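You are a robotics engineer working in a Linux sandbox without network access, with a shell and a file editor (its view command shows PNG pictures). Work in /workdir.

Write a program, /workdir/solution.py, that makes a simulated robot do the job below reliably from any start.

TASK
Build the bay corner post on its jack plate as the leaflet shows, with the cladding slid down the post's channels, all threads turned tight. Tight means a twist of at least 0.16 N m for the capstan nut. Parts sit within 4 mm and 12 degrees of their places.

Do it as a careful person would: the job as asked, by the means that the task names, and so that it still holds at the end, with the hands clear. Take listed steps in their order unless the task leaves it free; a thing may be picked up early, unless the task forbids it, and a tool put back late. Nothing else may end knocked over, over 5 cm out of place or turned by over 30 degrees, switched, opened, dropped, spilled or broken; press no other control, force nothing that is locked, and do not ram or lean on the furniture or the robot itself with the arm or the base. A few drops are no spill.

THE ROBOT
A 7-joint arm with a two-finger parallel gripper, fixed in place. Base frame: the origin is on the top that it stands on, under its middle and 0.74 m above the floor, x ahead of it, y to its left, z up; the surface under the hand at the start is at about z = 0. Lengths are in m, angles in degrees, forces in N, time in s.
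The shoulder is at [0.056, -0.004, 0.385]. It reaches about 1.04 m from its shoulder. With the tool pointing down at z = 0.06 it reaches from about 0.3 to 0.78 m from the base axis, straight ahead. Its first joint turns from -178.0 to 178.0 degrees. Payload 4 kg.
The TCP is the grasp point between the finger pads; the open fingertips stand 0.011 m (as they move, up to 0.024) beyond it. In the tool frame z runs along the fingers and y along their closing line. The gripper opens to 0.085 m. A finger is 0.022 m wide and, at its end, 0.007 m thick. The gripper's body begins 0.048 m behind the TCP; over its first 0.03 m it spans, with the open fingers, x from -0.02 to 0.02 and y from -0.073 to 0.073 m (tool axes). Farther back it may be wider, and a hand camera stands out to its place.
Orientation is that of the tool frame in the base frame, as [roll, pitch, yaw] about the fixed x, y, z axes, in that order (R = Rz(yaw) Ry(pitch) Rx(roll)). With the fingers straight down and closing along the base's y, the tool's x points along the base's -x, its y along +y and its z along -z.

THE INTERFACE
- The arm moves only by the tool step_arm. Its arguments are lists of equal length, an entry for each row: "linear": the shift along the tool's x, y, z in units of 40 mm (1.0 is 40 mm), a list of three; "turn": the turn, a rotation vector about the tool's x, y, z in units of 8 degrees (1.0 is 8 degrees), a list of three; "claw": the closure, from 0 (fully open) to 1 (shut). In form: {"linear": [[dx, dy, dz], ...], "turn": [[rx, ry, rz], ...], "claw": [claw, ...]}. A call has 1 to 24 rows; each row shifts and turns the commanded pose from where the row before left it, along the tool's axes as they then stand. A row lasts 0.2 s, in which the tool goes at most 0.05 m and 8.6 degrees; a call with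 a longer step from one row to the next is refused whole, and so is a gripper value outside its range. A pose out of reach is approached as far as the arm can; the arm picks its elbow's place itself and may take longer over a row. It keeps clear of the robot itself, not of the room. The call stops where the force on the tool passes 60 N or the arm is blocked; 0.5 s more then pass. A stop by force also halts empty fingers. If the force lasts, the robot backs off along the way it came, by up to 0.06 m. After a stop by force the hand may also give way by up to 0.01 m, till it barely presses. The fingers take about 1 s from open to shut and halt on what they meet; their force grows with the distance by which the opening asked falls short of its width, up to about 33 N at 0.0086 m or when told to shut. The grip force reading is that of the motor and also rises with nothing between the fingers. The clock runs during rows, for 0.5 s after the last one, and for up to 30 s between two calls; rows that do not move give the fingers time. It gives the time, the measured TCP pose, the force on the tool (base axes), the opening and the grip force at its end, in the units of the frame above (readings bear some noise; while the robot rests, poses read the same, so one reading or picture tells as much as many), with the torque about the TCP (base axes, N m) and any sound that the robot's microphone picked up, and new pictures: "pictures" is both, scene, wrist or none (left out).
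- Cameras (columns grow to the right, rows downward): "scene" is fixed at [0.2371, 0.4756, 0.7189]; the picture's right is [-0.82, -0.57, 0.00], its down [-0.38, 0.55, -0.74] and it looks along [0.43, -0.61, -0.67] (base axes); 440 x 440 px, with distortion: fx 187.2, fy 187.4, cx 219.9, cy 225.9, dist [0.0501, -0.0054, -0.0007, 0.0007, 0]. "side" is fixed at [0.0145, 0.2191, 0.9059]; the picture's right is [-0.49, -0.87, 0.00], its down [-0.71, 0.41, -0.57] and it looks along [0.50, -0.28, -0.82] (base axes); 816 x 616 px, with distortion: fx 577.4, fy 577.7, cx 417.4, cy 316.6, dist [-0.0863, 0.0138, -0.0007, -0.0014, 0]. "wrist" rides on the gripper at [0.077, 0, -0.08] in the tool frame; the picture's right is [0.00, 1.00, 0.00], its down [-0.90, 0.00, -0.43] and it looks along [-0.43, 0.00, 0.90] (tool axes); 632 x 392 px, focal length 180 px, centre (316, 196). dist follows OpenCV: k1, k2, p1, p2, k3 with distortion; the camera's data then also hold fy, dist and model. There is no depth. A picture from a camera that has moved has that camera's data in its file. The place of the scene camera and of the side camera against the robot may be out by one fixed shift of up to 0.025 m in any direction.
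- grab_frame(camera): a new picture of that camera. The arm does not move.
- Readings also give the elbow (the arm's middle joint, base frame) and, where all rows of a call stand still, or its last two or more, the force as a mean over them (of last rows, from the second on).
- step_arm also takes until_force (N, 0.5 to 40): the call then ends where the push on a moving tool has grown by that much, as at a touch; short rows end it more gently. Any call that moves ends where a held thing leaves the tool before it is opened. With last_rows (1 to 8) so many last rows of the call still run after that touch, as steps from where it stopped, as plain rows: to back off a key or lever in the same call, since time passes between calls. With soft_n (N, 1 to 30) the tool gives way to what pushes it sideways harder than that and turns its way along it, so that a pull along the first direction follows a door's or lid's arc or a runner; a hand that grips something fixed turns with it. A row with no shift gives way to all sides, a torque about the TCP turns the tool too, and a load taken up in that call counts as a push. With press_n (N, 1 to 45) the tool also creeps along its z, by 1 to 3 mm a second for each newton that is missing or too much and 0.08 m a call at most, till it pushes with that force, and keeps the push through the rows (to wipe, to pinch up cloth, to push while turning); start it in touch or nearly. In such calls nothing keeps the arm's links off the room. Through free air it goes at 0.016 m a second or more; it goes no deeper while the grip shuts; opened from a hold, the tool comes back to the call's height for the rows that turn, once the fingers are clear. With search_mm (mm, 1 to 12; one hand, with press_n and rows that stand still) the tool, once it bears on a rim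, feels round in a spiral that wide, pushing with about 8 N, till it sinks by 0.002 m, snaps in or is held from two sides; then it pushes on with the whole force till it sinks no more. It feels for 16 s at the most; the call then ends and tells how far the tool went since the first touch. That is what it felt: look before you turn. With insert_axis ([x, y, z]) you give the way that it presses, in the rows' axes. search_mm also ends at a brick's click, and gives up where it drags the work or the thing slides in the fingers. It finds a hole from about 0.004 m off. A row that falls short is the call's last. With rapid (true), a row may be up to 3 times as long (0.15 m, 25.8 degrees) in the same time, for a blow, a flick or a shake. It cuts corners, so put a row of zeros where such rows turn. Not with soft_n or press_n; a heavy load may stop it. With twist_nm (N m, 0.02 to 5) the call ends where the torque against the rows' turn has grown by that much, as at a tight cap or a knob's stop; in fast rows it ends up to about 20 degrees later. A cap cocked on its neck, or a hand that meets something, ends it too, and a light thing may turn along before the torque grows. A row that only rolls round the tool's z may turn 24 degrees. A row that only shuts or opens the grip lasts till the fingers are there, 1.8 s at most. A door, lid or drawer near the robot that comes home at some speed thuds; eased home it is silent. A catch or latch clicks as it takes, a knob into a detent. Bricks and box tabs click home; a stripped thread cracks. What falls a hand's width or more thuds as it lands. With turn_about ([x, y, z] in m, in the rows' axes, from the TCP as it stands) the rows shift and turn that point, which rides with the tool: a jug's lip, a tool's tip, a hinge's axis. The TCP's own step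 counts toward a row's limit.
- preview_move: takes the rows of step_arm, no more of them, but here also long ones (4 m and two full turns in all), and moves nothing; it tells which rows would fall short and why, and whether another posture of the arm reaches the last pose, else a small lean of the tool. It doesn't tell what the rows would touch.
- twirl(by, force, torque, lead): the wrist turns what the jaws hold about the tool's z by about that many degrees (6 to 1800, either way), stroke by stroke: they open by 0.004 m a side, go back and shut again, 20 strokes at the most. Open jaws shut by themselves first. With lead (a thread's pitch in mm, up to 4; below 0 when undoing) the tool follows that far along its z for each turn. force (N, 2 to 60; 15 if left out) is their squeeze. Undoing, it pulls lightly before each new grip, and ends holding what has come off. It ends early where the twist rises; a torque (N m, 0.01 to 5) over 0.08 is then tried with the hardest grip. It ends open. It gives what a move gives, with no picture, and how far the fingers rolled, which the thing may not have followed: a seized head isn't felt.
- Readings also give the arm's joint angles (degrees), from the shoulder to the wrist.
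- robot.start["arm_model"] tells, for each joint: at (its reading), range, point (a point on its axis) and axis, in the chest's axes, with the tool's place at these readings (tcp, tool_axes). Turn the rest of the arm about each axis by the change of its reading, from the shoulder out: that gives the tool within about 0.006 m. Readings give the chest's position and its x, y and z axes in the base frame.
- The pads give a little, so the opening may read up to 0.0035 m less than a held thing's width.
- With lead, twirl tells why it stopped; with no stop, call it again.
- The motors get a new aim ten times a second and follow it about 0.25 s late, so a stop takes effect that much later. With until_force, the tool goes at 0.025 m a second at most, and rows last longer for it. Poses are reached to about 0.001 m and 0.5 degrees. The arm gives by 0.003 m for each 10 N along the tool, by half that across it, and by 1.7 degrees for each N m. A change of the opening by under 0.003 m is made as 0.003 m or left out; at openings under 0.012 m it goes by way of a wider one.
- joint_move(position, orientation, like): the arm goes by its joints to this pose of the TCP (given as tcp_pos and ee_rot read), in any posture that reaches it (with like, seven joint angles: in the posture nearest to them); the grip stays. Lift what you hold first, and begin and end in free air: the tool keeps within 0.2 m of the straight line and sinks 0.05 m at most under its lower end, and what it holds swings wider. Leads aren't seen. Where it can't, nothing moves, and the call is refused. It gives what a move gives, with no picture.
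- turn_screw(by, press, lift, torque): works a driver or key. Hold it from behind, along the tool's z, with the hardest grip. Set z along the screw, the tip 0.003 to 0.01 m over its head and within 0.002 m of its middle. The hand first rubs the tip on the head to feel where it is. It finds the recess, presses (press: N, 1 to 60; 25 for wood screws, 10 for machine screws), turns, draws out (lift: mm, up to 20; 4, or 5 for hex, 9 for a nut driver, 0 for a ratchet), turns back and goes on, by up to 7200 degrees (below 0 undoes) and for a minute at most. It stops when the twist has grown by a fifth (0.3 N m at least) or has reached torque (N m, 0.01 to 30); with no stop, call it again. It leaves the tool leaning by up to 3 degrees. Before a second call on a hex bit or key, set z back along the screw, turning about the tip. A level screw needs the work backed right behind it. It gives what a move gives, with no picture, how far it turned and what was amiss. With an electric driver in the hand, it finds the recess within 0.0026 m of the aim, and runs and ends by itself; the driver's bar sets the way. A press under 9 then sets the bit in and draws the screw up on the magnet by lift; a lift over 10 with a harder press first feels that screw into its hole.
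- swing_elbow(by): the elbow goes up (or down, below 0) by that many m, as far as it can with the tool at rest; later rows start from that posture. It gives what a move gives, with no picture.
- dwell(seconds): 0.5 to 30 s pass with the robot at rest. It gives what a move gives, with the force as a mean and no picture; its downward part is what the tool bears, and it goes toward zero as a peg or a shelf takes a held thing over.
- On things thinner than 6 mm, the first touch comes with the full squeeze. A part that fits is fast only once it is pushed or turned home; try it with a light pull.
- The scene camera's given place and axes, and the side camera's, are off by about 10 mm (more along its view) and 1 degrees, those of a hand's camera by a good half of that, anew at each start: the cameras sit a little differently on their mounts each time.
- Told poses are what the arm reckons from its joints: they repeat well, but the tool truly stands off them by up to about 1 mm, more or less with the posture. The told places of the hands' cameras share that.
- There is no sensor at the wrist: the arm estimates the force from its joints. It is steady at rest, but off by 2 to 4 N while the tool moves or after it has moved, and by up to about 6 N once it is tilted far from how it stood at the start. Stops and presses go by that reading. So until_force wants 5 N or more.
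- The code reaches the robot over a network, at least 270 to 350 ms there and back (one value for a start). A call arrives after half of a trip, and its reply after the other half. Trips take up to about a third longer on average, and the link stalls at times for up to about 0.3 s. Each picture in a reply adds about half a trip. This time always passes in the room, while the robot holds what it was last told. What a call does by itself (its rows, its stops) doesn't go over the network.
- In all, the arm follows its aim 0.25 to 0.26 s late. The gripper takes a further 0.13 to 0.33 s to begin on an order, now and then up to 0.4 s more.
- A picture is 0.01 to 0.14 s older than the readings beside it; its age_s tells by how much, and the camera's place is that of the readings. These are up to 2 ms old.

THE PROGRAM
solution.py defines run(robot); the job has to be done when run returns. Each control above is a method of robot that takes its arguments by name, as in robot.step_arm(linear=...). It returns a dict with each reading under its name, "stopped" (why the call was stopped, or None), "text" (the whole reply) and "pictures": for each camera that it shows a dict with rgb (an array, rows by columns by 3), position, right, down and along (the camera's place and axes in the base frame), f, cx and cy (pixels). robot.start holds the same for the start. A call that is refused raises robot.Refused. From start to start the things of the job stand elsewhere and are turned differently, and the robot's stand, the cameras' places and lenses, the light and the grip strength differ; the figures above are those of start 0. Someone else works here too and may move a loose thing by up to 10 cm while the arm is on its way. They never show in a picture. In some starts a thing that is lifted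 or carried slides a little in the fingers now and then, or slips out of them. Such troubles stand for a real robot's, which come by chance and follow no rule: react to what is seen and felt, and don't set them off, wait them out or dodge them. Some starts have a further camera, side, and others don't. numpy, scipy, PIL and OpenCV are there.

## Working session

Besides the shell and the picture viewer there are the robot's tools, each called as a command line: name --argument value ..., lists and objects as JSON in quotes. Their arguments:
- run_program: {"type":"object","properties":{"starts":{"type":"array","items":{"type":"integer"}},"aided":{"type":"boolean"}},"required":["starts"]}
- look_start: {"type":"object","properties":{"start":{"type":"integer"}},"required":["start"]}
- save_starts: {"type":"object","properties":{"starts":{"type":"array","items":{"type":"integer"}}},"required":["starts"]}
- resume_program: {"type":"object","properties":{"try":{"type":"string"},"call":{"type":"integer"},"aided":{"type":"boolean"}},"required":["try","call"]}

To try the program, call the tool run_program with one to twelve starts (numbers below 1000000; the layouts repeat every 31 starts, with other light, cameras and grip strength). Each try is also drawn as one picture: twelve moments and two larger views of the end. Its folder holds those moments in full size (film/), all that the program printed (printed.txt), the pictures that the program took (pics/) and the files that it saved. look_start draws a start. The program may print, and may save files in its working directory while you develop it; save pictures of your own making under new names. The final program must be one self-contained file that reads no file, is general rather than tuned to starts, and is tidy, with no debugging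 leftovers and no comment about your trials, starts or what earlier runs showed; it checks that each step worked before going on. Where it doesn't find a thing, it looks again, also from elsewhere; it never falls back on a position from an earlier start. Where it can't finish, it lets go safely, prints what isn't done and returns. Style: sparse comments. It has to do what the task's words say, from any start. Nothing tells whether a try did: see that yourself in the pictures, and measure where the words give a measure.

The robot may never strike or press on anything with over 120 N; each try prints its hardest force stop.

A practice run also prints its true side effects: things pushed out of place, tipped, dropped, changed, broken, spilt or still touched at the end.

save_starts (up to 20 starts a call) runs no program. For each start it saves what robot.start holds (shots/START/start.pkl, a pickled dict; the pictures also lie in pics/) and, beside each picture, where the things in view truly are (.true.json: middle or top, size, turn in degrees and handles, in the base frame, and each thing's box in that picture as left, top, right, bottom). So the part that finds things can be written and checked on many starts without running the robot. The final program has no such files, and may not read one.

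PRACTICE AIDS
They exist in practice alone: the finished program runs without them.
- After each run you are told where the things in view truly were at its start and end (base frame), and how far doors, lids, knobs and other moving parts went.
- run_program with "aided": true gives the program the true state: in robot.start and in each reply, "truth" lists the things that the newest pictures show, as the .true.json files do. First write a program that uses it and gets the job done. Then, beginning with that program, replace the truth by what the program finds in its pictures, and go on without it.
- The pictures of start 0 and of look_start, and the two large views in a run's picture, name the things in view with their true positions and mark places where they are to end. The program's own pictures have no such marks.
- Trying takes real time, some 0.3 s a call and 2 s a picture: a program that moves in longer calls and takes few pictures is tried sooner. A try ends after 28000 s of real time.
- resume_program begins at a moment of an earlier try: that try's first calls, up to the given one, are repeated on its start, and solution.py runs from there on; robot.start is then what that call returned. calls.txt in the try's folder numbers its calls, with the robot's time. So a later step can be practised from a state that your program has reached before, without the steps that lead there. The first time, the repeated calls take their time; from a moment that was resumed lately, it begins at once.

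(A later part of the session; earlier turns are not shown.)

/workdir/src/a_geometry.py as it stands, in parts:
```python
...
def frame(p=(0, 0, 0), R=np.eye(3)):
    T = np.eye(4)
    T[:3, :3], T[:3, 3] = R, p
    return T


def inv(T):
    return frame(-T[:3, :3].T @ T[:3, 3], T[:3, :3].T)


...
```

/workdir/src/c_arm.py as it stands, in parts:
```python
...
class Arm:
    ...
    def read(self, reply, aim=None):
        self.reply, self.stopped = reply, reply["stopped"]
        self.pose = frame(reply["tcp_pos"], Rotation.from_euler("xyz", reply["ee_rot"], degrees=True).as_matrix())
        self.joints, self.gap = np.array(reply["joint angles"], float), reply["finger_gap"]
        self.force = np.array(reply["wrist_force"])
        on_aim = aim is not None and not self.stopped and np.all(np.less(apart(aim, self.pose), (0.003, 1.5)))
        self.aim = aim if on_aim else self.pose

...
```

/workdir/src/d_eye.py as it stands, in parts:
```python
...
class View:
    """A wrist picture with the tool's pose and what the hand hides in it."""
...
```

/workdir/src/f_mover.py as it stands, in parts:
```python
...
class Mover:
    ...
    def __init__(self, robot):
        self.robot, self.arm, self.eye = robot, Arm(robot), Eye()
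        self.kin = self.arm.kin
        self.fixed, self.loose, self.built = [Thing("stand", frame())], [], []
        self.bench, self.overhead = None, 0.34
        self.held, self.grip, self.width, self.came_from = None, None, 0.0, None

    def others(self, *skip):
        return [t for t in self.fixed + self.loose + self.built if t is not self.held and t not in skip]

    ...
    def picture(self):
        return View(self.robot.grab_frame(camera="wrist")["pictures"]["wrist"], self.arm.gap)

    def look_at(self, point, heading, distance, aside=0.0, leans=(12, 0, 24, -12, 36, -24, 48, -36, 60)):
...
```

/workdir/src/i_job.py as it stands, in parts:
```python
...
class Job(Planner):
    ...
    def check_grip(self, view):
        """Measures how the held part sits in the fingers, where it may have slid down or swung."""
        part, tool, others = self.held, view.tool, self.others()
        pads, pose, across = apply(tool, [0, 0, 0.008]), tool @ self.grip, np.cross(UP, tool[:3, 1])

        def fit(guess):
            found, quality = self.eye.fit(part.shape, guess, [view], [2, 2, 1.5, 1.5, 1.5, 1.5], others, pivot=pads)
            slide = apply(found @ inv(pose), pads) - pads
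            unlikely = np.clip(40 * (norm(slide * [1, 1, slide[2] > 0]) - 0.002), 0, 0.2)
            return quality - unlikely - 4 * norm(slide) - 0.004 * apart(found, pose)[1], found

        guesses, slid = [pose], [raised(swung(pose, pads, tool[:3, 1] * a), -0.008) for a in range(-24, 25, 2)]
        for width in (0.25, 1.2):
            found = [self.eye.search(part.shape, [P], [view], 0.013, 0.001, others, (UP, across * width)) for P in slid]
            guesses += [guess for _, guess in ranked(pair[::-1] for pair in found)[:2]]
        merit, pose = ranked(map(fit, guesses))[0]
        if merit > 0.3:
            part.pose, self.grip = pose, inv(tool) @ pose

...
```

```bash
cd /workdir; cp -r src dev/src_026; python3 - <<'EOF'
import re
p='src/f_mover.py'; s=open(p).read()
s=s.replace('''        self.held, self.grip, self.width, self.came_from = None, None, 0.0, None
''','''        self.held, self.grip, self.width, self.came_from = None, None, 0.0, None
        self.tool_offsets = []
''')
s=s.replace('''        return View(self.robot.grab_frame(camera="wrist")["pictures"]["wrist"], self.arm.gap)
''','''        view = View(self.robot.grab_frame(camera="wrist")["pictures"]["wrist"], self.arm.gap)
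        self.tool_offsets.append((inv(view.tool) @ self.arm.pose)[:3, 3])
        return view

    def tool_in(self, view):
        """The tool's pose as the arm reckons it; the view's own is off by the camera's seat on the hand."""
        return view.tool @ frame(np.median(self.tool_offsets, axis=0))
''')
open(p,'w').write(s)
p='src/i_job.py'; s=open(p).read()
s=s.replace("part, tool, others = self.held, view.tool, self.others()","part, tool, others = self.held, self.tool_in(view), self.others()")
open(p,'w').write(s)
EOF
dev/build.sh dbg.py trace.py; diff -r src dev/src_026; cat dev/tries.py | head -40; ls; ls dev | head -100 | tr '\n' ' '
```

```text
diff -r src/f_mover.py dev/src_026/f_mover.py
14d13
<         self.tool_offsets = []
127,133c126
<         view = View(self.robot.grab_frame(camera="wrist")["pictures"]["wrist"], self.arm.gap)
<         self.tool_offsets.append((inv(view.tool) @ self.arm.pose)[:3, 3])
<         return view
< 
<     def tool_in(self, view):
<         """The tool's pose as the arm reckons it; the view's own is off by the camera's seat on the hand."""
<         return view.tool @ frame(np.median(self.tool_offsets, axis=0))
---
>         return View(self.robot.grab_frame(camera="wrist")["pictures"]["wrist"], self.arm.gap)
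diff -r src/i_job.py dev/src_026/i_job.py
40c40
<         part, tool, others = self.held, self.tool_in(view), self.others()
---
>         part, tool, others = self.held, view.tool, self.others()
import glob,re,sys,collections
import numpy as np
C=collections.defaultdict(collections.Counter); E=collections.defaultdict(list)
for pat in sys.argv[1:]:
  for f in sorted(glob.glob('/workdir/runs/%s_*/dbg.txt'%pat)):
    n=0; ad=0; est=None
    for l in open(f):
        w=l.split()
        if len(w)<3: continue
        if w[1]=='pick': n=0
        if w[1]=='lower' and w[2]=='8': n+=1
        if w[1]=='insert' and w[2]!='RAISED':
            k=w[2]+(str(ad+1) if w[2]=='adaptor' else '')
            C[k][n if w[3]=='True' else 'X']+=1
            if n>1: E[k].append(f.split('/')[-2][:3]+'/'+f.split('start')[-1].split('/')[0]+':'+(str(n) if w[3]=='True' else 'X'))
            if w[2]=='adaptor' and w[3]=='True': ad=min(ad+1,1)
for k in C: print(k,dict(C[k]),' '.join(E[k]))
dev
pics
runs
shots
solution.py
src
start0
D3.pkl M3.pkl a.txt b.txt base.py build.sh cal chaos.py data.py dbg.py dev e1.py e2.py geo.py gfit.py gs.py kin.py lay.pkl lay2.pkl lib.py m_scene0.jpg m_scene1.jpg m_scene2.jpg m_scene3.jpg m_side0.jpg m_side1.jpg m_side2.jpg m_side3.jpg m_wrist0.jpg m_wrist1.jpg m_wrist2.jpg m_wrist3.jpg mkcal.py mklay.py ov.py ov.txt ov2.py pics.py replay.py runs slips.py src_015 src_023 src_026 st_015_start0_362.pkl st_016_start14_140.pkl st_017_start19_404.pkl st_023_start30_178.pkl state.py t1.py t10.py t11.py t12.py t13.py t14.py t15.py t16.py t17.py t18.py t19.py t2.py t20.py t21.py t22.py t23.py t24.py t25.py t26.py t27.py t28.py t29.py t3.py t30.py t31.py t32.py t33.py t34.py t35.py t36.py t37.py t38.py t39.py t4.py t40.py t41.py t42.py t43.py t44.py t45.py t46.py t47.py t48.py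 t49.py t5.py t50.py t51.py t6.py t7.py t8.py t9.py 
```

run_program --starts '[217,225,9]' --aided true

```text
start 217: the program ran to its end; ended at 609 s after 226 calls; force stops 0; side effects: none; picture: runs/027_start217/film.png
truly, at the start (base frame, m): thrust washer middle [0.58, -0.137, 0.004], turned 87.0 degrees; post foot middle [0.387, 0.071, 0.015], turned -31.0 degrees; corner post middle [0.42, 0.185, 0.055], turned 130.0 degrees; frame adaptor middle [0.584, 0.059, 0.055], turned 53.0 degrees; frame adaptor middle [0.672, -0.426, 0.055], turned -35.0 degrees; corner cover middle [0.222, 0.182, 0.055], turned -127.0 degrees; post head middle [0.629, -0.285, 0.02], turned 28.0 degrees; capstan nut middle [0.381, -0.214, 0.009], turned 77.0 degrees; jack plate middle [0.502, -0.064, 0.03], turned -45.0 degrees
truly, at the end (base frame, m): thrust washer middle [0.502, -0.064, 0.036], turned 112.0 degrees; post foot middle [0.502, -0.064, 0.055], turned -45.0 degrees; corner post middle [0.501, -0.064, 0.101], turned 45.0 degrees; frame adaptor middle [0.524, -0.041, 0.101], turned 45.0 degrees; frame adaptor middle [0.523, -0.087, 0.101], turned -46.0 degrees; corner cover middle [0.494, -0.063, 0.101], turned 135.0 degrees; post head middle [0.502, -0.064, 0.158], turned 45.0 degrees; capstan nut middle [0.502, -0.064, 0.023], turned 106.0 degrees; jack plate middle [0.502, -0.064, 0.03], turned -46.0 degrees; leaflet middle [0.672, 0.235, 0.133], turned -48.0 degrees
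#224 The post is built.

start 225: the program ran to its end; ended at 645 s after 241 calls; force stops 0; side effects: none; picture: runs/027_start225/film.png
truly, at the start (base frame, m): thrust washer middle [0.363, -0.115, 0.004], turned -14.0 degrees; post foot middle [0.483, 0.017, 0.015], turned 94.0 degrees; corner post middle [0.577, 0.306, 0.055], turned -75.0 degrees; frame adaptor middle [0.569, -0.058, 0.055], turned -101.0 degrees; frame adaptor middle [0.394, -0.04, 0.055], turned 170.0 degrees; corner cover middle [0.69, 0.467, 0.055], turned 143.0 degrees; post head middle [0.232, -0.196, 0.02], turned 145.0 degrees; capstan nut middle [0.396, 0.193, 0.009], turned -136.0 degrees; jack plate middle [0.537, 0.17, 0.03], turned -135.0 degrees; leaflet middle [0.757, -0.087, 0.133], turned -137.0 degrees
truly, at the end (base frame, m): thrust washer middle [0.537, 0.17, 0.036], turned -6.0 degrees; post foot middle [0.537, 0.17, 0.055], turned 135.0 degrees; corner post middle [0.537, 0.17, 0.101], turned -46.0 degrees; frame adaptor middle [0.559, 0.146, 0.101], turned -46.0 degrees; frame adaptor middle [0.514, 0.147, 0.101], turned -135.0 degrees; corner cover middle [0.537, 0.177, 0.101], turned 45.0 degrees; post head middle [0.538, 0.17, 0.158], turned -136.0 degrees; capstan nut middle [0.537, 0.17, 0.023], turned -135.0 degrees; jack plate middle [0.537, 0.17, 0.03], turned -136.0 degrees; leaflet middle [0.757, -0.087, 0.133], turned -137.0 degrees
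#239 The post is built.

start 9: the program ran to its end; ended at 704 s after 243 calls; force stops 0; side effects: none; picture: runs/027_start9/film.png
truly, at the start (base frame, m): thrust washer middle [0.541, -0.094, 0.004], turned -64.0 degrees; post foot middle [0.684, 0.075, 0.015], turned -56.0 degrees; corner post middle [0.887, 0.284, 0.055], turned -144.0 degrees; frame adaptor middle [0.378, 0.085, 0.055], turned 152.0 degrees; frame adaptor middle [0.51, 0.069, 0.055], turned -51.0 degrees; corner cover middle [0.644, 0.388, 0.055], turned -30.0 degrees; post head middle [0.368, -0.141, 0.02], turned 157.0 degrees; capstan nut middle [0.391, -0.017, 0.009], turned -145.0 degrees
truly, at the end (base frame, m): thrust washer middle [0.608, 0.17, 0.036], turned -53.0 degrees; post foot middle [0.609, 0.17, 0.055], turned -45.0 degrees; corner post middle [0.609, 0.17, 0.101], turned -134.0 degrees; frame adaptor middle [0.633, 0.148, 0.101], turned -44.0 degrees; frame adaptor middle [0.586, 0.147, 0.101], turned -134.0 degrees; corner cover middle [0.609, 0.178, 0.101], turned 46.0 degrees; post head middle [0.61, 0.17, 0.158], turned -134.0 degrees; capstan nut middle [0.608, 0.17, 0.023], turned -116.0 degrees; jack plate middle [0.608, 0.17, 0.03], turned -136.0 degrees; leaflet middle [0.861, -0.048, 0.133], turned -135.0 degrees
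#241 The post is built.
```

```bash
cd /workdir; python3 dev/tries.py 027; grep -h "PRINT" runs/027_*/dbg.txt | cut -c1-150
```

```text
nut {1: 3} 
washer {1: 3} 
foot {1: 3} 
post {1: 3} 
cover {1: 3} 
adaptor1 {1: 2, 2: 1} 027/225:2
adaptor2 {1: 2, 2: 1} 027/225:2
head {1: 3} 
PRINT REFUSED joint_move {'position': [0.5324255744024635, -0.09471221425310361, 0.2827772535931209], 'orientation': [-179.97317390862213, 20.05228840
PRINT The post is built.
PRINT The post is built.
PRINT the washer slipped out of the fingers; looking for it
PRINT The post is built.
```

View /workdir/runs/027_start225/film.png

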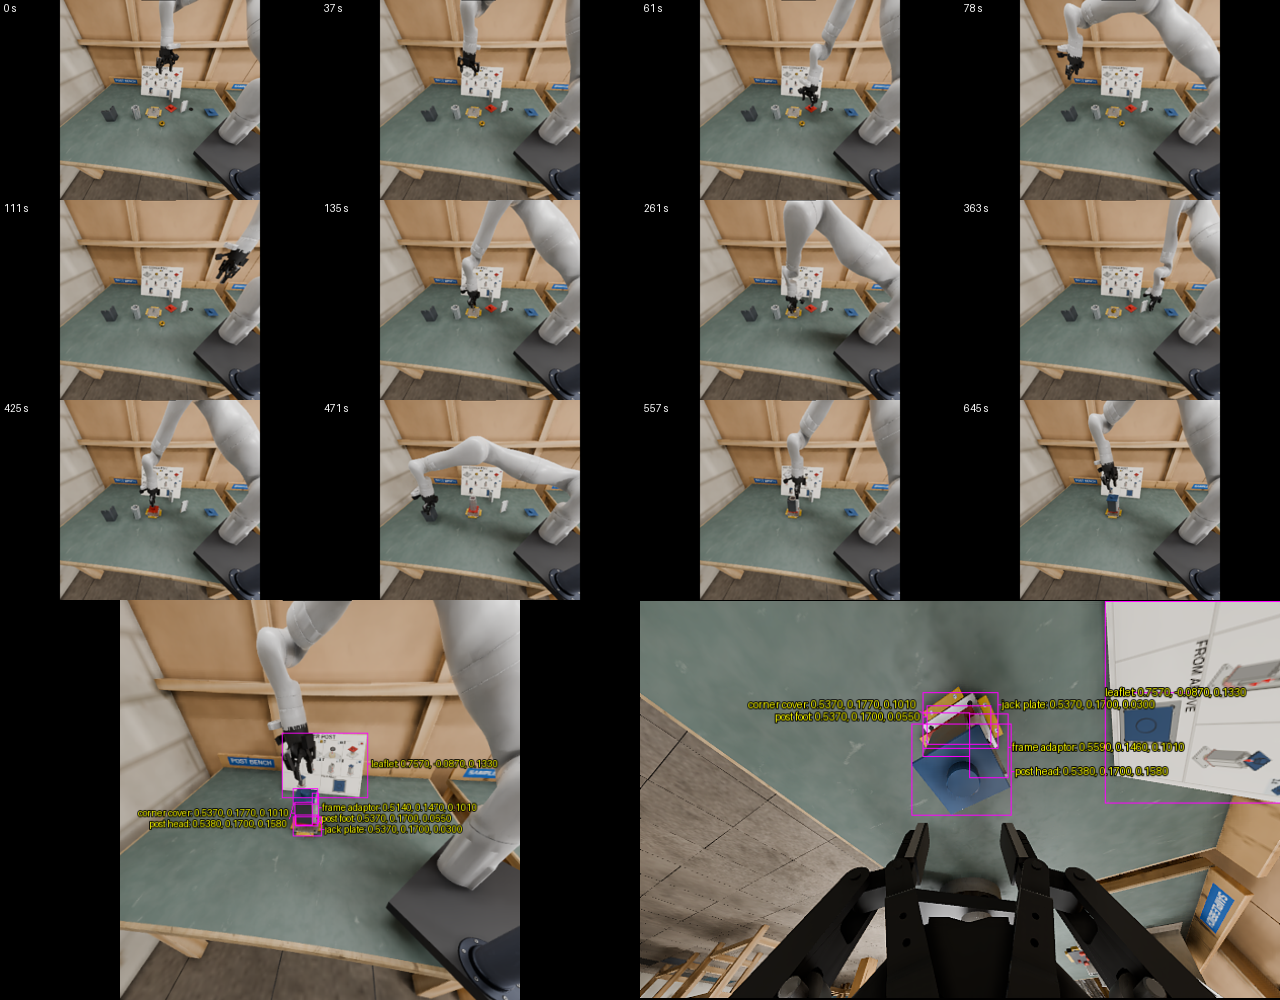

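```bash
cd /workdir; grep -n "pick adaptor" runs/027_start225/dbg.txt; awk '/pick adaptor/{f=1} f' runs/027_start225/dbg.txt | head -60 | cut -c1-210; cat dev/trace.py | head -70
```

```text
66:#165 pick adaptor t 521 z 103.4 F [0.8, -2.6, 0.0] gap 54.0 stop 
84:#192 pick adaptor t 568 z 103.3 F [-0.5, -2.9, 0.1] gap 54.0 stop 
#165 pick adaptor t 521 z 103.4 F [0.8, -2.6, 0.0] gap 54.0 stop 
#168    grip adaptor [0.84 0.84 0.84 0.84 0.83] d [ 0.2   0.17 -0.03] [0.03 0.17 0.1 ] ERR [-0.2 -0.3  0.4] tilt 0/0
#168 fit    post q0.83 s0.67 d [ 0.16 -0.31 -0.03] [ 0.    0.   -0.15]
#170    grip adaptor [0.84 0.85 0.84 0.84 0.84] d [-0.05  0.02  0.06] [-0.02 -0.01  0.01] ERR [-0.4  0.3 -0.7] tilt 0/0
#170 fit    post q0.78 s0.65 d [-0.05  0.11 -0.22] [ 0.   -0.   -0.04]
#172 lower   8 t 536 z 155.3 F [1.0, -4.0, 1.8] gap 54.0 stop stopped in row 24: the force o part z 51.5
#173 lower   12 t 537 z 155.3 F [1.1, -4.4, 1.4] gap 54.0 stop stopped in row 2: the force on part z 51.5
#174 lower   16 t 539 z 155.3 F [0.6, -4.2, 1.4] gap 54.0 stop stopped in row 2: the force on part z 51.5
#175 lower   20 t 540 z 155.2 F [-4.0, -6.4, 18.7] gap 54.0 stop  part z 51.4
#177    grip adaptor [0.55 0.85 0.85 0.85 0.85] d [-0.13  0.07  6.06] [-0.06 -0.28  0.02] ERR [-0.5 -0.6 -0.6] tilt 0/0
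#177 fit    post q0.78 s0.64 d [0.16 0.44 0.01] [-0.    0.    0.06]
#179    grip adaptor [0.86 0.86 0.86 0.86 0.86] d [-0.06  0.03  0.19] [-0.04  0.08 -0.04] ERR [ 0.1 -0.9 -1.2] tilt 0/0
#179 fit    post q0.77 s0.63 d [-0.05  0.32 -0.12] [ 0. -0. -0.]
#181 lower   8 t 552 z 155.5 F [-2.5, -3.6, 1.3] gap 54.0 stop stopped in row 24: the force o part z 45.3
#181 insert adaptor True [ 1.39 -0.06 45.3 ] tilt [-0.04 -0.14] yaw 0.20
#184 fit    adaptor q0.88 s0.73 d [-0.07  0.44  0.42] [-0.04 -0.09  0.04]
#184 look_back adaptor [ 1.26 -0.2  45.44] tilt [ 0.04 -0.09] yaw 0.29 ERR [ 0.3 -0.3 -0.6] tilt 0/0
#184 plan_seating adaptor lean 0 w 54 play 16 goal 90
#192 pick adaptor t 568 z 103.3 F [-0.5, -2.9, 0.1] gap 54.0 stop 
#195    grip adaptor [0.88 0.88 0.88 0.88 0.88] d [ 0.4  -0.14  0.14] [-0.01  0.2   0.09] ERR [ 0.8 -0.6 -0.5] tilt 0/0
#195 fit    post q0.87 s0.68 d [ 0.12  0.32 -0.06] [ 0.    0.   -0.09]
#202    grip adaptor [0.87 0.87 0.87 0.87 0.86] d [-0.01  0.02  0.  ] [-0.01  0.02 -0.05] ERR [ 0.6 -0.3 -0.7] tilt 0/0
#202 fit    post q0.85 s0.67 d [-0.12 -0.18  0.13] [-0.   -0.    0.15]
#205 lower   8 t 586 z 255.3 F [-1.7, -3.6, 0.7] gap 54.0 stop stopped in row 4: the force on part z 151.6
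#206 lower   12 t 587 z 255.2 F [-1.7, -2.7, -0.2] gap 54.0 stop stopped in row 4: the force on part z 151.5
#208    grip adaptor [0.87 0.87 0.87 0.87 0.87] d [-0.    0.01 -0.01] [ 0.   -0.02 -0.  ] ERR [ 1.3 -0.4 -0.6] tilt 0/0
#208 fit    post q0.86 s0.68 d [ 0.17 -0.   -0.01] [-0.   -0.   -0.49]
#211    grip adaptor [0.87 0.87 0.86 0.87 0.86] d [ 0.08 -0.   -0.14] [ 0.02 -0.02  0.02] ERR [ 1.1 -0.1 -0.4] tilt 0/0
#211 fit    post q0.84 s0.70 d [-0.14 -0.2   0.07] [ 0.   -0.    0.01]
#214 lower   8 t 600 z 149.7 F [-1.3, -3.0, 1.1] gap 54.0 stop stopped in row 24: the force o part z 45.8
#214 insert adaptor True [ 1.63  0.7  45.76] tilt [-0.04 -0.28] yaw 89.88
#217 fit    adaptor q0.86 s0.70 d [-0.56  0.34  0.72] [-0.03 -0.23  0.08]
#217 look_back adaptor [ 1.28  1.46 45.62] tilt [ 0.14 -0.18] yaw 89.91 ERR [ 1.1 -0.4 -0.3] tilt 0/0
#217 plan_seating head lean 10 w 33 play 16 goal 90
#228 pick head t 624 z 50.0 F [0.3, -4.1, -0.8] gap 34.8 stop 
#232    grip head [0.73 0.73 0.73 0.73 0.73] d [ 0.79  0.66 -0.62] [-0.08 -0.26  0.  ] ERR [-0.7 -0.6 -0.2] tilt 0/0
#232 fit    post q0.66 s0.27 d [0.01 0.22 0.01] [-0.  -0.  -0.2]
#232 fit    post q0.48 s0.35 d [0.32 0.14 0.01] [-0.  -0.  -0.5]
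#234    grip head [0.7  0.71 0.71 0.7  0.71] d [ 0.36 -0.01 -0.14] [ 0.56 -0.07 -0.08] ERR [-0.6 -0.1 -0.7] tilt 1/0
#234 fit    post q0.00 s-1.00 d [0. 0. 0.] [0. 0. 0.]
#234 fit    post q0.53 s0.40 d [-0.63  0.01  0.01] [ 0.    0.   -0.07]
#236 lower   8 t 638 z 187.9 F [-2.3, -3.3, 5.8] gap 34.8 stop  part z 137.7
#236 insert head True [  0.26  -0.39 137.74] tilt [-0.09  0.27] yaw 89.60
#239 fit    head q0.69 s0.68 d [ 0.42  0.41 -0.13] [-0.18 -0.04  0.02]
#239 look_back head [  1.12  -0.33 137.6 ] tilt [-0.18  0.12] yaw 89.62 ERR [-1.2 -0.5 -0.5] tilt 0/0
PRINT The post is built.

_run=run; _print=print
def _log(*a): _print(*a,file=_F)
def _wrap(cls,name,fmt):
    f=getattr(cls,name)
    def g(s,*a,**k):
        try: r=f(s,*a,**k)
        except Exception as e:
            _log('#%d'%_R.n,name,'RAISED',repr(e)); raise
        t=fmt(s,r,*a,**k)
        if t is not None: _log('#%d'%_R.n,name,t)
        return r
    setattr(cls,name,g)
def _rel(s,T): return ps(inv(s.bench)@T)
def _plan(s,r,p): return p.kind+(' none' if not r else ' lean %d w %d play %d goal %s'%(r[1].lean,r[1].width*1000,r[2]*1000,r[3] if np.ndim(r[3])==0 else _rel(s,r[3])))
def _arm(s): o=s.arm.reply; return 't %.0f z %.1f F %s gap %.1f stop %s'%(o['time'],o['tcp_pos'][2]*1000,o['wrist_force'],o['finger_gap']*1000,(s.arm.stopped or '')[:30])
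def _err(p):
    for k,kw,o in _R.log[::-1]:
        if k=='grab_frame':
            c=[t for t in o.get('truth') or [] if NAMES.get(t['name'])==p.kind]
            if not c: return ''
            t=min(c,key=lambda t:norm(p.middle-t['centre']))
            return 'ERR %s tilt %.0f/%.0f'%(np.round((p.middle-t['centre'])*1000,1),tilt(p.pose),t.get('tilt',-1))
_wrap(Eye,'calibrate',lambda s,r,*a:'%s %s'%(r,ps(inv(NOMINAL_MOUNT)@s.mount)))
_S=0
def _srch(s,r,*a,**k):
    global _S; _S=r[1]
_wrap(Eye,'search',_srch)
_wrap(Eye,'fit',lambda s,r,shape,pose,views,sigma,*a,**k:None if sigma[0] not in (1.5,2) or 'pivot' in k else '   %s q%.2f s%.2f d %s %s'%([n for n in SHAPES if SHAPES[n] is shape][0],r[1],_S,(apply(r[0],shape.middle)-apply(pose,shape.middle))*1000,rotvec(r[0][:3,:3]@pose[:3,:3].T)))
_wrap(Job,'find_leaflet',lambda s,r,v:'%d views %s'%(len(v),_rel(s,s.fixed[2].pose)))
_wrap(Job,'candidates',lambda s,r,k,c,l,n:'%s %s %s %s'%(k.kind,l,np.array([m for m,_ in r[:4]]),_rel(s,r[0][1])))
_wrap(Job,'inspect',lambda s,r,k,p:'%s %.2f %s %s'%(k.kind,r[0],_rel(s,r[1]),_err(Thing(k.kind,r[1]))))
_cg=Job.check_grip
def _cg2(s,v):
    global _Q
    _Q=[]; g=s.grip; _cg(s,v); d=inv(g)@s.grip
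    _log('#%d'%_R.n,'   grip',s.held.kind,np.array(_Q),'d',(apply(s.grip,s.held.shape.middle)-apply(g,s.held.shape.middle))*1000,g[:3,:3]@rotvec(d[:3,:3]),_err(s.held))
Job.check_grip=_cg2; _Q=[]
_wrap(Eye,'fit',lambda s,r,*a,**k:_Q.append(r[1]))
_j=judge
def judge(*a,**k):
    global _M
    r=_j(*a,**k); _M=r[0]; return r
_wrap(Job,'confirm',lambda s,r,p,v,*a:None if r and _M>.5 else '  %s %s m%.2f %s'%(p.kind,r,_M,_err(p)))
_wrap(Job,'plan_seating',_plan); _wrap(Job,'plan_shifting',_plan)
_wrap(Job,'pick',lambda s,r,p,*a:p.kind+' '+_arm(s))
_wrap(Job,'lower',lambda s,r,T,f,*a:None if f==10 and r else '  %d %s %s'%(f,_arm(s),s.held and 'part z %.1f'%(s.held.pose[2,3]*1000)))
_wrap(Job,'insert',lambda s,r,p,t:'%s %s %s'%(p.kind,r,_rel(s,p.pose)))
_wrap(Job,'screw',lambda s,r,p:_rel(s,p.pose)+' '+_arm(s))
_wrap(Job,'look_back',lambda s,r,p:'%s %s %s'%(p.kind,_rel(s,p.pose),_err(p)))
_wrap(Job,'find_on_stack',lambda s,r,p,v:'%s %s m%.2f %s %s'%(p.kind,r,_M,_rel(s,p.pose),_err(p)))
_wrap(Job,'turn_stack',lambda s,r,a:'%.1f'%a if abs(a)>2 else None)
_wrap(Job,'stand',lambda s,r,p,*a:p.kind)
_wrap(Job,'refind',lambda s,r,p,v:p.kind+' '+_rel(s,p.pose))
def print(*a,**k):
    if not a: return
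    _log('PRINT',*a)
    if 'looking' not in str(a[0]) and 'REFUSED' not in str(a[0]): _print('#%d'%_R.n,*a,**k)
def run(robot):
    global _F,_R
    _F=open('dbg.txt','w',buffering=1); _R=Spy(robot)
    try: _run(_R)
    except Exception:
        import traceback; _log(traceback.format_exc()); raise
    finally: _R.save()
```

run_program --starts '[231,232,233,234,235,236,237,238,239,240,241,242]' --aided true

```text
start 231: the program ran to its end; ended at 647 s after 242 calls; force stops 0; side effects: none; picture: runs/028_start231/film.png
truly, at the start (base frame, m): thrust washer middle [0.661, -0.309, 0.004], turned -151.0 degrees; post foot middle [0.397, -0.125, 0.015], turned 91.0 degrees; corner post middle [0.521, -0.086, 0.055], turned 175.0 degrees; frame adaptor middle [0.789, -0.338, 0.055], turned 142.0 degrees; frame adaptor middle [0.699, -0.237, 0.055], turned -35.0 degrees; corner cover middle [0.676, -0.129, 0.055], turned -129.0 degrees; post head middle [0.49, -0.416, 0.02], turned -133.0 degrees; capstan nut middle [0.454, -0.27, 0.009], turned 138.0 degrees; jack plate middle [0.573, -0.205, 0.03], turned -45.0 degrees; leaflet middle [0.726, 0.11, 0.133], turned -38.0 degrees
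truly, at the end (base frame, m): thrust washer middle [0.573, -0.206, 0.036], turned -83.0 degrees; post foot middle [0.572, -0.205, 0.055], turned 135.0 degrees; corner post middle [0.572, -0.205, 0.101], turned 135.0 degrees; frame adaptor middle [0.594, -0.228, 0.101], turned -45.0 degrees; frame adaptor middle [0.596, -0.182, 0.101], turned 44.0 degrees; corner cover middle [0.565, -0.204, 0.101], turned 135.0 degrees; post head middle [0.573, -0.205, 0.158], turned -135.0 degrees; capstan nut middle [0.573, -0.205, 0.023], turned 137.0 degrees; jack plate middle [0.573, -0.205, 0.03], turned -46.0 degrees; leaflet middle [0.726, 0.11, 0.133], turned -38.0 degrees
#240 The post is built.

start 232: the program ran to its end; ended at 769 s after 280 calls; force stops 0; side effects: none; picture: runs/028_start232/film.png
truly, at the start (base frame, m): thrust washer middle [0.393, -0.029, 0.004], turned 112.0 degrees; post foot middle [0.467, 0.092, 0.015], turned 29.0 degrees; corner post middle [0.305, 0.541, 0.055], turned 30.0 degrees; frame adaptor middle [0.324, 0.066, 0.055], turned 53.0 degrees; frame adaptor middle [0.531, -0.125, 0.055], turned -133.0 degrees; corner cover middle [0.337, 0.422, 0.055], turned -167.0 degrees; post head middle [0.317, -0.207, 0.02], turned -3.0 degrees; capstan nut middle [0.215, -0.038, 0.009], turned -176.0 degrees
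truly, at the end (base frame, m): thrust washer middle [0.311, 0.2, 0.036], turned 142.0 degrees; post foot middle [0.31, 0.201, 0.055], turned 0.0 degrees; corner post middle [0.31, 0.201, 0.101], turned 1.0 degrees; frame adaptor middle [0.31, 0.169, 0.101], turned -89.0 degrees; frame adaptor middle [0.341, 0.201, 0.101], turned 0.0 degrees; corner cover middle [0.304, 0.206, 0.101], turned 91.0 degrees; post head middle [0.31, 0.202, 0.158], turned 90.0 degrees; capstan nut middle [0.31, 0.2, 0.023], turned -146.0 degrees; jack plate middle [0.31, 0.2, 0.03], turned -91.0 degrees; leaflet middle [0.659, 0.184, 0.133], turned -90.0 degrees
#278 The post is built.

start 233: the program ran to its end; ended at 707 s after 253 calls; force stops 0; side effects: none; picture: runs/028_start233/film.png
truly, at the start (base frame, m): thrust washer middle [0.567, 0.149, 0.004], turned 171.0 degrees; post foot middle [0.495, 0.291, 0.015], turned 60.0 degrees; corner post middle [0.728, 0.107, 0.055], turned 176.0 degrees; frame adaptor middle [0.501, -0.122, 0.055], turned -92.0 degrees; frame adaptor middle [0.44, -0.247, 0.055], turned 20.0 degrees; corner cover middle [0.689, 0.002, 0.055], turned 97.0 degrees; post head middle [0.328, -0.021, 0.02], turned -173.0 degrees; capstan nut middle [0.616, 0.108, 0.009], turned 50.0 degrees; jack plate middle [0.502, 0.064, 0.03], turned -135.0 degrees
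truly, at the end (base frame, m): thrust washer middle [0.503, 0.064, 0.036], turned 159.0 degrees; post foot middle [0.503, 0.064, 0.055], turned 45.0 degrees; corner post middle [0.503, 0.064, 0.101], turned 135.0 degrees; frame adaptor middle [0.481, 0.042, 0.101], turned -136.0 degrees; frame adaptor middle [0.526, 0.042, 0.101], turned -45.0 degrees; corner cover middle [0.503, 0.072, 0.101], turned 45.0 degrees; post head middle [0.503, 0.065, 0.158], turned -135.0 degrees; capstan nut middle [0.502, 0.064, 0.023], turned -90.0 degrees; jack plate middle [0.502, 0.064, 0.03], turned -136.0 degrees; leaflet middle [0.717, -0.209, 0.133], turned -136.0 degrees
#251 The post is built.

start 234: the program ran to its end; ended at 457 s after 112 calls; force stops 0; side effects: none; picture: runs/028_start234/film.png
truly, at the start (base frame, m): thrust washer middle [0.41, 0.08, 0.004], turned 89.0 degrees; post foot middle [0.877, 0.297, 0.015], turned -105.0 degrees; corner post middle [0.777, 0.1, 0.055], turned -78.0 degrees; frame adaptor middle [0.547, -0.121, 0.055], turned -45.0 degrees; frame adaptor middle [0.579, 0.047, 0.055], turned 73.0 degrees; corner cover middle [0.698, 0.034, 0.055], turned 140.0 degrees; post head middle [0.273, -0.172, 0.02], turned 10.0 degrees; capstan nut middle [0.469, 0.041, 0.009], turned -29.0 degrees; leaflet middle [0.86, -0.073, 0.133], turned -138.0 degrees; jack plate middle [0.608, 0.17, 0.03], turned -135.0 degrees
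truly, at the end (base frame, m): thrust washer middle [0.608, 0.169, 0.036], turned 81.0 degrees; post foot middle [0.88, 0.295, 0.015], turned -121.0 degrees; corner post middle [0.777, 0.1, 0.055], turned -78.0 degrees; frame adaptor middle [0.547, -0.121, 0.055], turned -45.0 degrees; frame adaptor middle [0.579, 0.047, 0.055], turned 73.0 degrees; corner cover middle [0.698, 0.034, 0.055], turned 140.0 degrees; post head middle [0.273, -0.172, 0.02], turned 10.0 degrees; capstan nut middle [0.608, 0.17, 0.023], turned 31.0 degrees; jack plate middle [0.608, 0.17, 0.03], turned -136.0 degrees; leaflet middle [0.86, -0.073, 0.133], turned -138.0 degrees
#110 Stopped: the foot cannot be gripped. Not fitted: foot, post, cover, adaptor, adaptor, head

start 235: the program ran to its end; ended at 925 s after 302 calls; force stops 0; side effects: none; picture: runs/028_start235/film.png
truly, at the start (base frame, m): thrust washer middle [0.51, 0.168, 0.004], turned 87.0 degrees; post foot middle [0.368, 0.377, 0.015], turned -136.0 degrees; corner post middle [0.261, 0.656, 0.055], turned -48.0 degrees; frame adaptor middle [0.399, 0.215, 0.055], turned 20.0 degrees; frame adaptor middle [0.451, -0.133, 0.055], turned -26.0 degrees; corner cover middle [0.227, 0.513, 0.055], turned -44.0 degrees; post head middle [0.328, -0.166, 0.02], turned 18.0 degrees; capstan nut middle [0.179, 0.064, 0.009], turned 61.0 degrees; jack plate middle [0.31, 0.2, 0.03], turned -90.0 degrees; leaflet middle [0.666, 0.169, 0.133], turned -88.0 degrees
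truly, at the end (base frame, m): thrust washer middle [0.311, 0.2, 0.036], turned 88.0 degrees; post foot middle [0.309, 0.2, 0.055], turned -180.0 degrees; corner post middle [0.31, 0.201, 0.101], turned -90.0 degrees; frame adaptor middle [0.31, 0.169, 0.101], turned -90.0 degrees; frame adaptor middle [0.342, 0.201, 0.101], turned 0.0 degrees; corner cover middle [0.304, 0.206, 0.101], turned 90.0 degrees; post head middle [0.31, 0.201, 0.158], turned 90.0 degrees; capstan nut middle [0.31, 0.2, 0.023], turned -178.0 degrees; jack plate middle [0.31, 0.2, 0.03], turned -90.0 degrees; leaflet middle [0.666, 0.169, 0.133], turned -88.0 degrees
#300 The post is built.

start 236: the program ran to its end; ended at 769 s after 292 calls; force stops 0; side effects: none; picture: runs/028_start236/film.png
truly, at the start (base frame, m): thrust washer middle [0.497, 0.167, 0.004], turned 51.0 degrees; post foot middle [0.18, 0.175, 0.015], turned -45.0 degrees; corner post middle [0.191, 0.504, 0.055], turned 5.0 degrees; frame adaptor middle [0.48, 0.366, 0.055], turned 115.0 degrees; frame adaptor middle [0.633, 0.304, 0.055], turned -160.0 degrees; corner cover middle [0.316, 0.294, 0.055], turned -27.0 degrees; post head middle [0.699, 0.115, 0.02], turned -31.0 degrees; capstan nut middle [0.886, 0.34, 0.009], turned 106.0 degrees
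truly, at the end (base frame, m): thrust washer middle [0.45, 0.261, 0.036], turned 143.0 degrees; post foot middle [0.45, 0.261, 0.055], turned -90.0 degrees; corner post middle [0.45, 0.261, 0.101], turned -90.0 degrees; frame adaptor middle [0.451, 0.294, 0.101], turned 89.0 degrees; frame adaptor middle [0.483, 0.261, 0.101], turned -1.0 degrees; corner cover middle [0.445, 0.257, 0.101], turned 179.0 degrees; post head middle [0.451, 0.262, 0.158], turned -1.0 degrees; capstan nut middle [0.45, 0.26, 0.023], turned 164.0 degrees; jack plate middle [0.45, 0.26, 0.03], turned -1.0 degrees; leaflet middle [0.527, 0.579, 0.133], turned -13.0 degrees
#290 The post is built.

start 237: the program ran to its end; ended at 662 s after 236 calls; force stops 0; side effects: none; picture: runs/028_start237/film.png
truly, at the start (base frame, m): thrust washer middle [0.262, 0.188, 0.004], turned -173.0 degrees; post foot middle [0.709, 0.404, 0.015], turned -60.0 degrees; corner post middle [0.604, 0.471, 0.055], turned 56.0 degrees; frame adaptor middle [0.439, 0.198, 0.055], turned -123.0 degrees; frame adaptor middle [0.28, 0.344, 0.055], turned -108.0 degrees; corner cover middle [0.572, 0.175, 0.055], turned 171.0 degrees; post head middle [0.302, -0.131, 0.02], turned -167.0 degrees; capstan nut middle [0.504, 0.112, 0.009], turned 84.0 degrees; jack plate middle [0.502, 0.276, 0.03], turned -135.0 degrees; leaflet middle [0.796, 0.116, 0.133], turned -132.0 degrees
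truly, at the end (base frame, m): thrust washer middle [0.503, 0.276, 0.036], turned -173.0 degrees; post foot middle [0.502, 0.276, 0.055], turned -46.0 degrees; corner post middle [0.501, 0.276, 0.101], turned 44.0 degrees; frame adaptor middle [0.523, 0.253, 0.101], turned -46.0 degrees; frame adaptor middle [0.478, 0.254, 0.101], turned -136.0 degrees; corner cover middle [0.502, 0.284, 0.101], turned 44.0 degrees; post head middle [0.501, 0.275, 0.158], turned -136.0 degrees; capstan nut middle [0.502, 0.276, 0.023], turned 112.0 degrees; jack plate middle [0.502, 0.276, 0.03], turned -135.0 degrees; leaflet middle [0.796, 0.116, 0.133], turned -132.0 degrees
#234 The post is built.

start 238: the program ran to its end; ended at 848 s after 237 calls; force stops 0; side effects: none; picture: runs/028_start238/film.png
truly, at the start (base frame, m): thrust washer middle [0.497, -0.054, 0.004], turned -15.0 degrees; post foot middle [0.706, 0.368, 0.015], turned -76.0 degrees; corner post middle [0.707, 0.216, 0.055], turned 47.0 degrees; frame adaptor middle [0.229, -0.203, 0.055], turned -41.0 degrees; frame adaptor middle [0.436, 0.04, 0.055], turned 143.0 degrees; corner cover middle [0.657, 0.061, 0.055], turned 128.0 degrees; post head middle [0.318, -0.049, 0.02], turned -53.0 degrees; capstan nut middle [0.426, -0.148, 0.009], turned -157.0 degrees; jack plate middle [0.573, 0.135, 0.03], turned -135.0 degrees
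truly, at the end (base frame, m): thrust washer middle [0.574, 0.135, 0.036], turned 15.0 degrees; post foot middle [0.572, 0.135, 0.055], turned -44.0 degrees; corner post middle [0.572, 0.134, 0.101], turned 46.0 degrees; frame adaptor middle [0.229, -0.203, 0.055], turned -41.0 degrees; frame adaptor middle [0.436, 0.04, 0.055], turned 143.0 degrees; corner cover middle [0.666, 0.111, 0.057], turned 130.0 degrees; post head middle [0.318, -0.049, 0.02], turned -53.0 degrees; capstan nut middle [0.573, 0.135, 0.023], turned -94.0 degrees
#236 Stopped: not found: cover. Not fitted: cover, adaptor, adaptor, head

start 239: the program ran to its end; ended at 1216 s after 285 calls; force stops 0; side effects: bay cover is still touched; picture: runs/028_start239/film.png
truly, at the start (base frame, m): thrust washer middle [0.575, 0.098, 0.004], turned 44.0 degrees; post foot middle [0.347, 0.335, 0.015], turned -58.0 degrees; corner post middle [0.19, 0.422, 0.055], turned 118.0 degrees; frame adaptor middle [0.65, 0.292, 0.055], turned 86.0 degrees; frame adaptor middle [0.543, 0.462, 0.055], turned -79.0 degrees; corner cover middle [0.182, 0.246, 0.055], turned -162.0 degrees; post head middle [0.64, 0.495, 0.02], turned -93.0 degrees; capstan nut middle [0.464, 0.156, 0.009], turned 55.0 degrees; jack plate middle [0.5, 0.31, 0.03], turned 0.0 degrees
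truly, at the end (base frame, m): thrust washer middle [0.501, 0.31, 0.036], turned 67.0 degrees; post foot middle [0.5, 0.311, 0.055], turned -90.0 degrees; corner post middle [0.501, 0.311, 0.101], turned 0.0 degrees; frame adaptor middle [0.65, 0.292, 0.055], turned 86.0 degrees; frame adaptor middle [0.543, 0.462, 0.055], turned -79.0 degrees; corner cover middle [0.158, 0.256, 0.063], turned -143.0 degrees; post head middle [0.64, 0.495, 0.02], turned -93.0 degrees; capstan nut middle [0.5, 0.31, 0.023], turned 20.0 degrees; jack plate middle [0.5, 0.31, 0.03], turned -1.0 degrees; leaflet middle [0.523, 0.658, 0.133], turned 1.0 degrees
#283 Stopped: not found: cover. Not fitted: cover, adaptor, adaptor, head

start 240: the program ran to its end; ended at 746 s after 274 calls; force stops 0; side effects: none; picture: runs/028_start240/film.png
truly, at the start (base frame, m): thrust washer middle [0.364, 0.302, 0.004], turned -70.0 degrees; post foot middle [0.303, 0.138, 0.015], turned -8.0 degrees; corner post middle [0.396, 0.048, 0.055], turned 170.0 degrees; frame adaptor middle [0.406, 0.35, 0.055], turned 16.0 degrees; frame adaptor middle [0.638, 0.493, 0.055], turned 152.0 degrees; corner cover middle [0.209, 0.213, 0.055], turned 122.0 degrees; post head middle [0.577, 0.392, 0.02], turned -53.0 degrees; capstan nut middle [0.479, 0.287, 0.009], turned 141.0 degrees; leaflet middle [0.215, 0.515, 0.133], turned 48.0 degrees; jack plate middle [0.417, 0.219, 0.03], turned 45.0 degrees
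truly, at the end (base frame, m): thrust washer middle [0.417, 0.219, 0.036], turned -37.0 degrees; post foot middle [0.417, 0.219, 0.055], turned -45.0 degrees; corner post middle [0.417, 0.219, 0.101], turned -135.0 degrees; frame adaptor middle [0.395, 0.243, 0.101], turned 135.0 degrees; frame adaptor middle [0.44, 0.241, 0.101], turned 45.0 degrees; corner cover middle [0.418, 0.212, 0.101], turned -136.0 degrees; post head middle [0.418, 0.219, 0.158], turned -45.0 degrees; capstan nut middle [0.417, 0.219, 0.023], turned 110.0 degrees; jack plate middle [0.417, 0.219, 0.03], turned 44.0 degrees; leaflet middle [0.215, 0.515, 0.133], turned 48.0 degrees
#272 The post is built.

start 241: the program ran to its end; ended at 2559 s after 683 calls; force stops 0; side effects: none; picture: runs/028_start241/film.png
truly, at the start (base frame, m): thrust washer middle [0.395, 0.086, 0.004], turned -138.0 degrees; post foot middle [0.194, 0.278, 0.015], turned -14.0 degrees; corner post middle [0.306, 0.44, 0.055], turned -13.0 degrees; frame adaptor middle [0.435, 0.383, 0.055], turned -71.0 degrees; frame adaptor middle [0.413, 0.002, 0.055], turned -163.0 degrees; corner cover middle [0.442, 0.531, 0.055], turned -114.0 degrees; post head middle [0.357, -0.174, 0.02], turned -157.0 degrees; capstan nut middle [0.288, 0.15, 0.009], turned -110.0 degrees; leaflet middle [0.647, 0.363, 0.133], turned -84.0 degrees; jack plate middle [0.31, 0.3, 0.03], turned -90.0 degrees
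truly, at the end (base frame, m): thrust washer middle [0.31, 0.301, 0.036], turned -49.0 degrees; post foot middle [0.31, 0.3, 0.055], turned 0.0 degrees; corner post middle [0.31, 0.301, 0.101], turned 0.0 degrees; frame adaptor middle [0.309, 0.27, 0.101], turned -90.0 degrees; frame adaptor middle [0.342, 0.302, 0.101], turned 0.0 degrees; corner cover middle [0.305, 0.307, 0.101], turned 90.0 degrees; post head middle [0.31, 0.302, 0.158], turned -90.0 degrees; capstan nut middle [0.31, 0.3, 0.023], turned -80.0 degrees; jack plate middle [0.31, 0.3, 0.03], turned -91.0 degrees; leaflet middle [0.647, 0.363, 0.133], turned -84.0 degrees
#681 The post is built.

start 242: the program ran to its end; ended at 691 s after 243 calls; force stops 0; side effects: none; picture: runs/028_start242/film.png
truly, at the start (base frame, m): thrust washer middle [0.661, -0.017, 0.004], turned 140.0 degrees; post foot middle [0.635, 0.198, 0.015], turned -9.0 degrees; corner post middle [0.751, 0.237, 0.055], turned 72.0 degrees; frame adaptor middle [0.339, -0.086, 0.055], turned 63.0 degrees; frame adaptor middle [0.578, -0.069, 0.055], turned 134.0 degrees; corner cover middle [0.678, 0.076, 0.055], turned 117.0 degrees; post head middle [0.285, -0.163, 0.02], turned 97.0 degrees; capstan nut middle [0.512, -0.232, 0.009], turned 17.0 degrees; jack plate middle [0.502, 0.064, 0.03], turned -135.0 degrees; leaflet middle [0.833, -0.116, 0.133], turned -134.0 degrees
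truly, at the end (base frame, m): post foot middle [0.501, 0.064, 0.055], turned -45.0 degrees; corner post middle [0.501, 0.063, 0.101], turned 134.0 degrees; frame adaptor middle [0.478, 0.041, 0.101], turned -136.0 degrees; frame adaptor middle [0.523, 0.04, 0.101], turned -46.0 degrees; corner cover middle [0.501, 0.07, 0.101], turned 44.0 degrees; post head middle [0.502, 0.063, 0.158], turned 134.0 degrees; capstan nut middle [0.502, 0.064, 0.023], turned 60.0 degrees; jack plate middle [0.502, 0.064, 0.03], turned -136.0 degrees; leaflet middle [0.833, -0.116, 0.133], turned -134.0 degrees
#241 The post is built.
```

```bash
cd /workdir; sed -n '/plan_seating foot/,$p' runs/028_start234/dbg.txt | cut -c1-200 | head -30; grep -n "candidates foot" runs/028_start234/dbg.txt | cut -c1-200; echo; sed -n '/plan_seating cover/,$p' runs/028_start238/dbg.txt | cut -c1-200 | head -50; ls runs | grep -E "start(17|48|203)$"
```

```text
#74 plan_seating foot none
#74 plan_shifting foot lean 40 w 33 play 16 goal [  37.07 -219.81    0.  ] tilt [0. 0.] yaw 75.09
#84 pick foot t 388 z 33.7 F [-0.4, 4.4, 0.9] gap 32.9 stop 
#85 stand RAISED Lost('the foot slipped out of the fingers')
PRINT the foot slipped out of the fingers; looking for it
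#96 candidates foot (0, 0.008) [0.8  0.58 0.36 0.27] [-280.1   103.94    0.98] tilt [-0.01  0.01] yaw -165.97
#110 candidates foot (0, 0.008) [0.76 0.58 0.33 0.22] [-280.39  103.93    0.91] tilt [-0.02  0.  ] yaw -166.00
#110 inspect foot 0.76 [-280.39  103.93    0.91] tilt [-0.02  0.  ] yaw -166.00 ERR [-0.6 -1.9  0.9] tilt 0/0
#110 refind foot [-280.39  103.93    0.91] tilt [-0.02  0.  ] yaw -166.00
#110 plan_seating foot none
#110 plan_shifting foot none
PRINT Stopped: the foot cannot be gripped. Not fitted: foot, post, cover, adaptor, adaptor, head
5:#29 candidates foot () [0.77 0.34 0.33 0.32] [-279.01  100.24    0.69] tilt [ 0.01 -0.01] yaw 30.15
39:#96 candidates foot (0, 0.008) [0.8  0.58 0.36 0.27] [-280.1   103.94    0.98] tilt [-0.01  0.01] yaw -165.97
40:#110 candidates foot (0, 0.008) [0.76 0.58 0.33 0.22] [-280.39  103.93    0.91] tilt [-0.02  0.  ] yaw -166.00

#165 plan_seating cover lean 0 w 64 play 16 goal 180
#175 pick cover t 573 z 100.5 F [-0.1, 0.6, 0.5] gap 64.3 stop 
#176 insert RAISED Lost('the cover slipped out of the fingers')
PRINT the cover slipped out of the fingers; looking for it
#194 fit    post q0.61 s0.71 d [ 0.36 -0.17  0.64] [-0.06 -0.07  0.47]
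#194 fit    cover q0.13 s0.19 d [-0.29  0.59  0.01] [ 0.22  0.83 -1.57]
#194 find_on_stack cover False m0.16 [-13.5 118.   90.5] tilt [ 0.05 -0.22] yaw -96.84 ERR [ -8.2 -49.   88.5] tilt 0/57
#194 candidates cover (0, 0.008) [0.17 0.13 0.12 0.1 ] [244.13  22.1    0.02] tilt [-0.  0.] yaw 81.01
#194 candidates cover (0.018, 0.03, 0.045) [0.13 0.13 0.12 0.12] [164.39 210.19  17.51] tilt [-57.29   0.97] yaw -90.97
#204 candidates cover (0, 0.008) [0.18 0.15 0.13 0.12] [-404.85 -321.51    7.94] tilt [-0. -0.] yaw 89.97
#215 candidates cover (0, 0.008) [0.18 0.15 0.13 0.12] [-404.85 -321.51    7.94] tilt [-0. -0.] yaw 89.97
#225 candidates cover (0, 0.008) [0.16 0.16 0.15 0.14] [-470.37 -382.11    8.03] tilt [-0.  0.] yaw 0.05
#236 candidates cover (0.018, 0.03, 0.045) [0.16 0.14 0.14 0.14] [-460.32 -370.65   30.03] tilt [ 0.01 -0.  ] yaw -0.02
#236 refind RAISED Trouble('not found: cover')
PRINT Stopped: not found: cover. Not fitted: cover, adaptor, adaptor, head
013_start17
016_start17
025_start203
```

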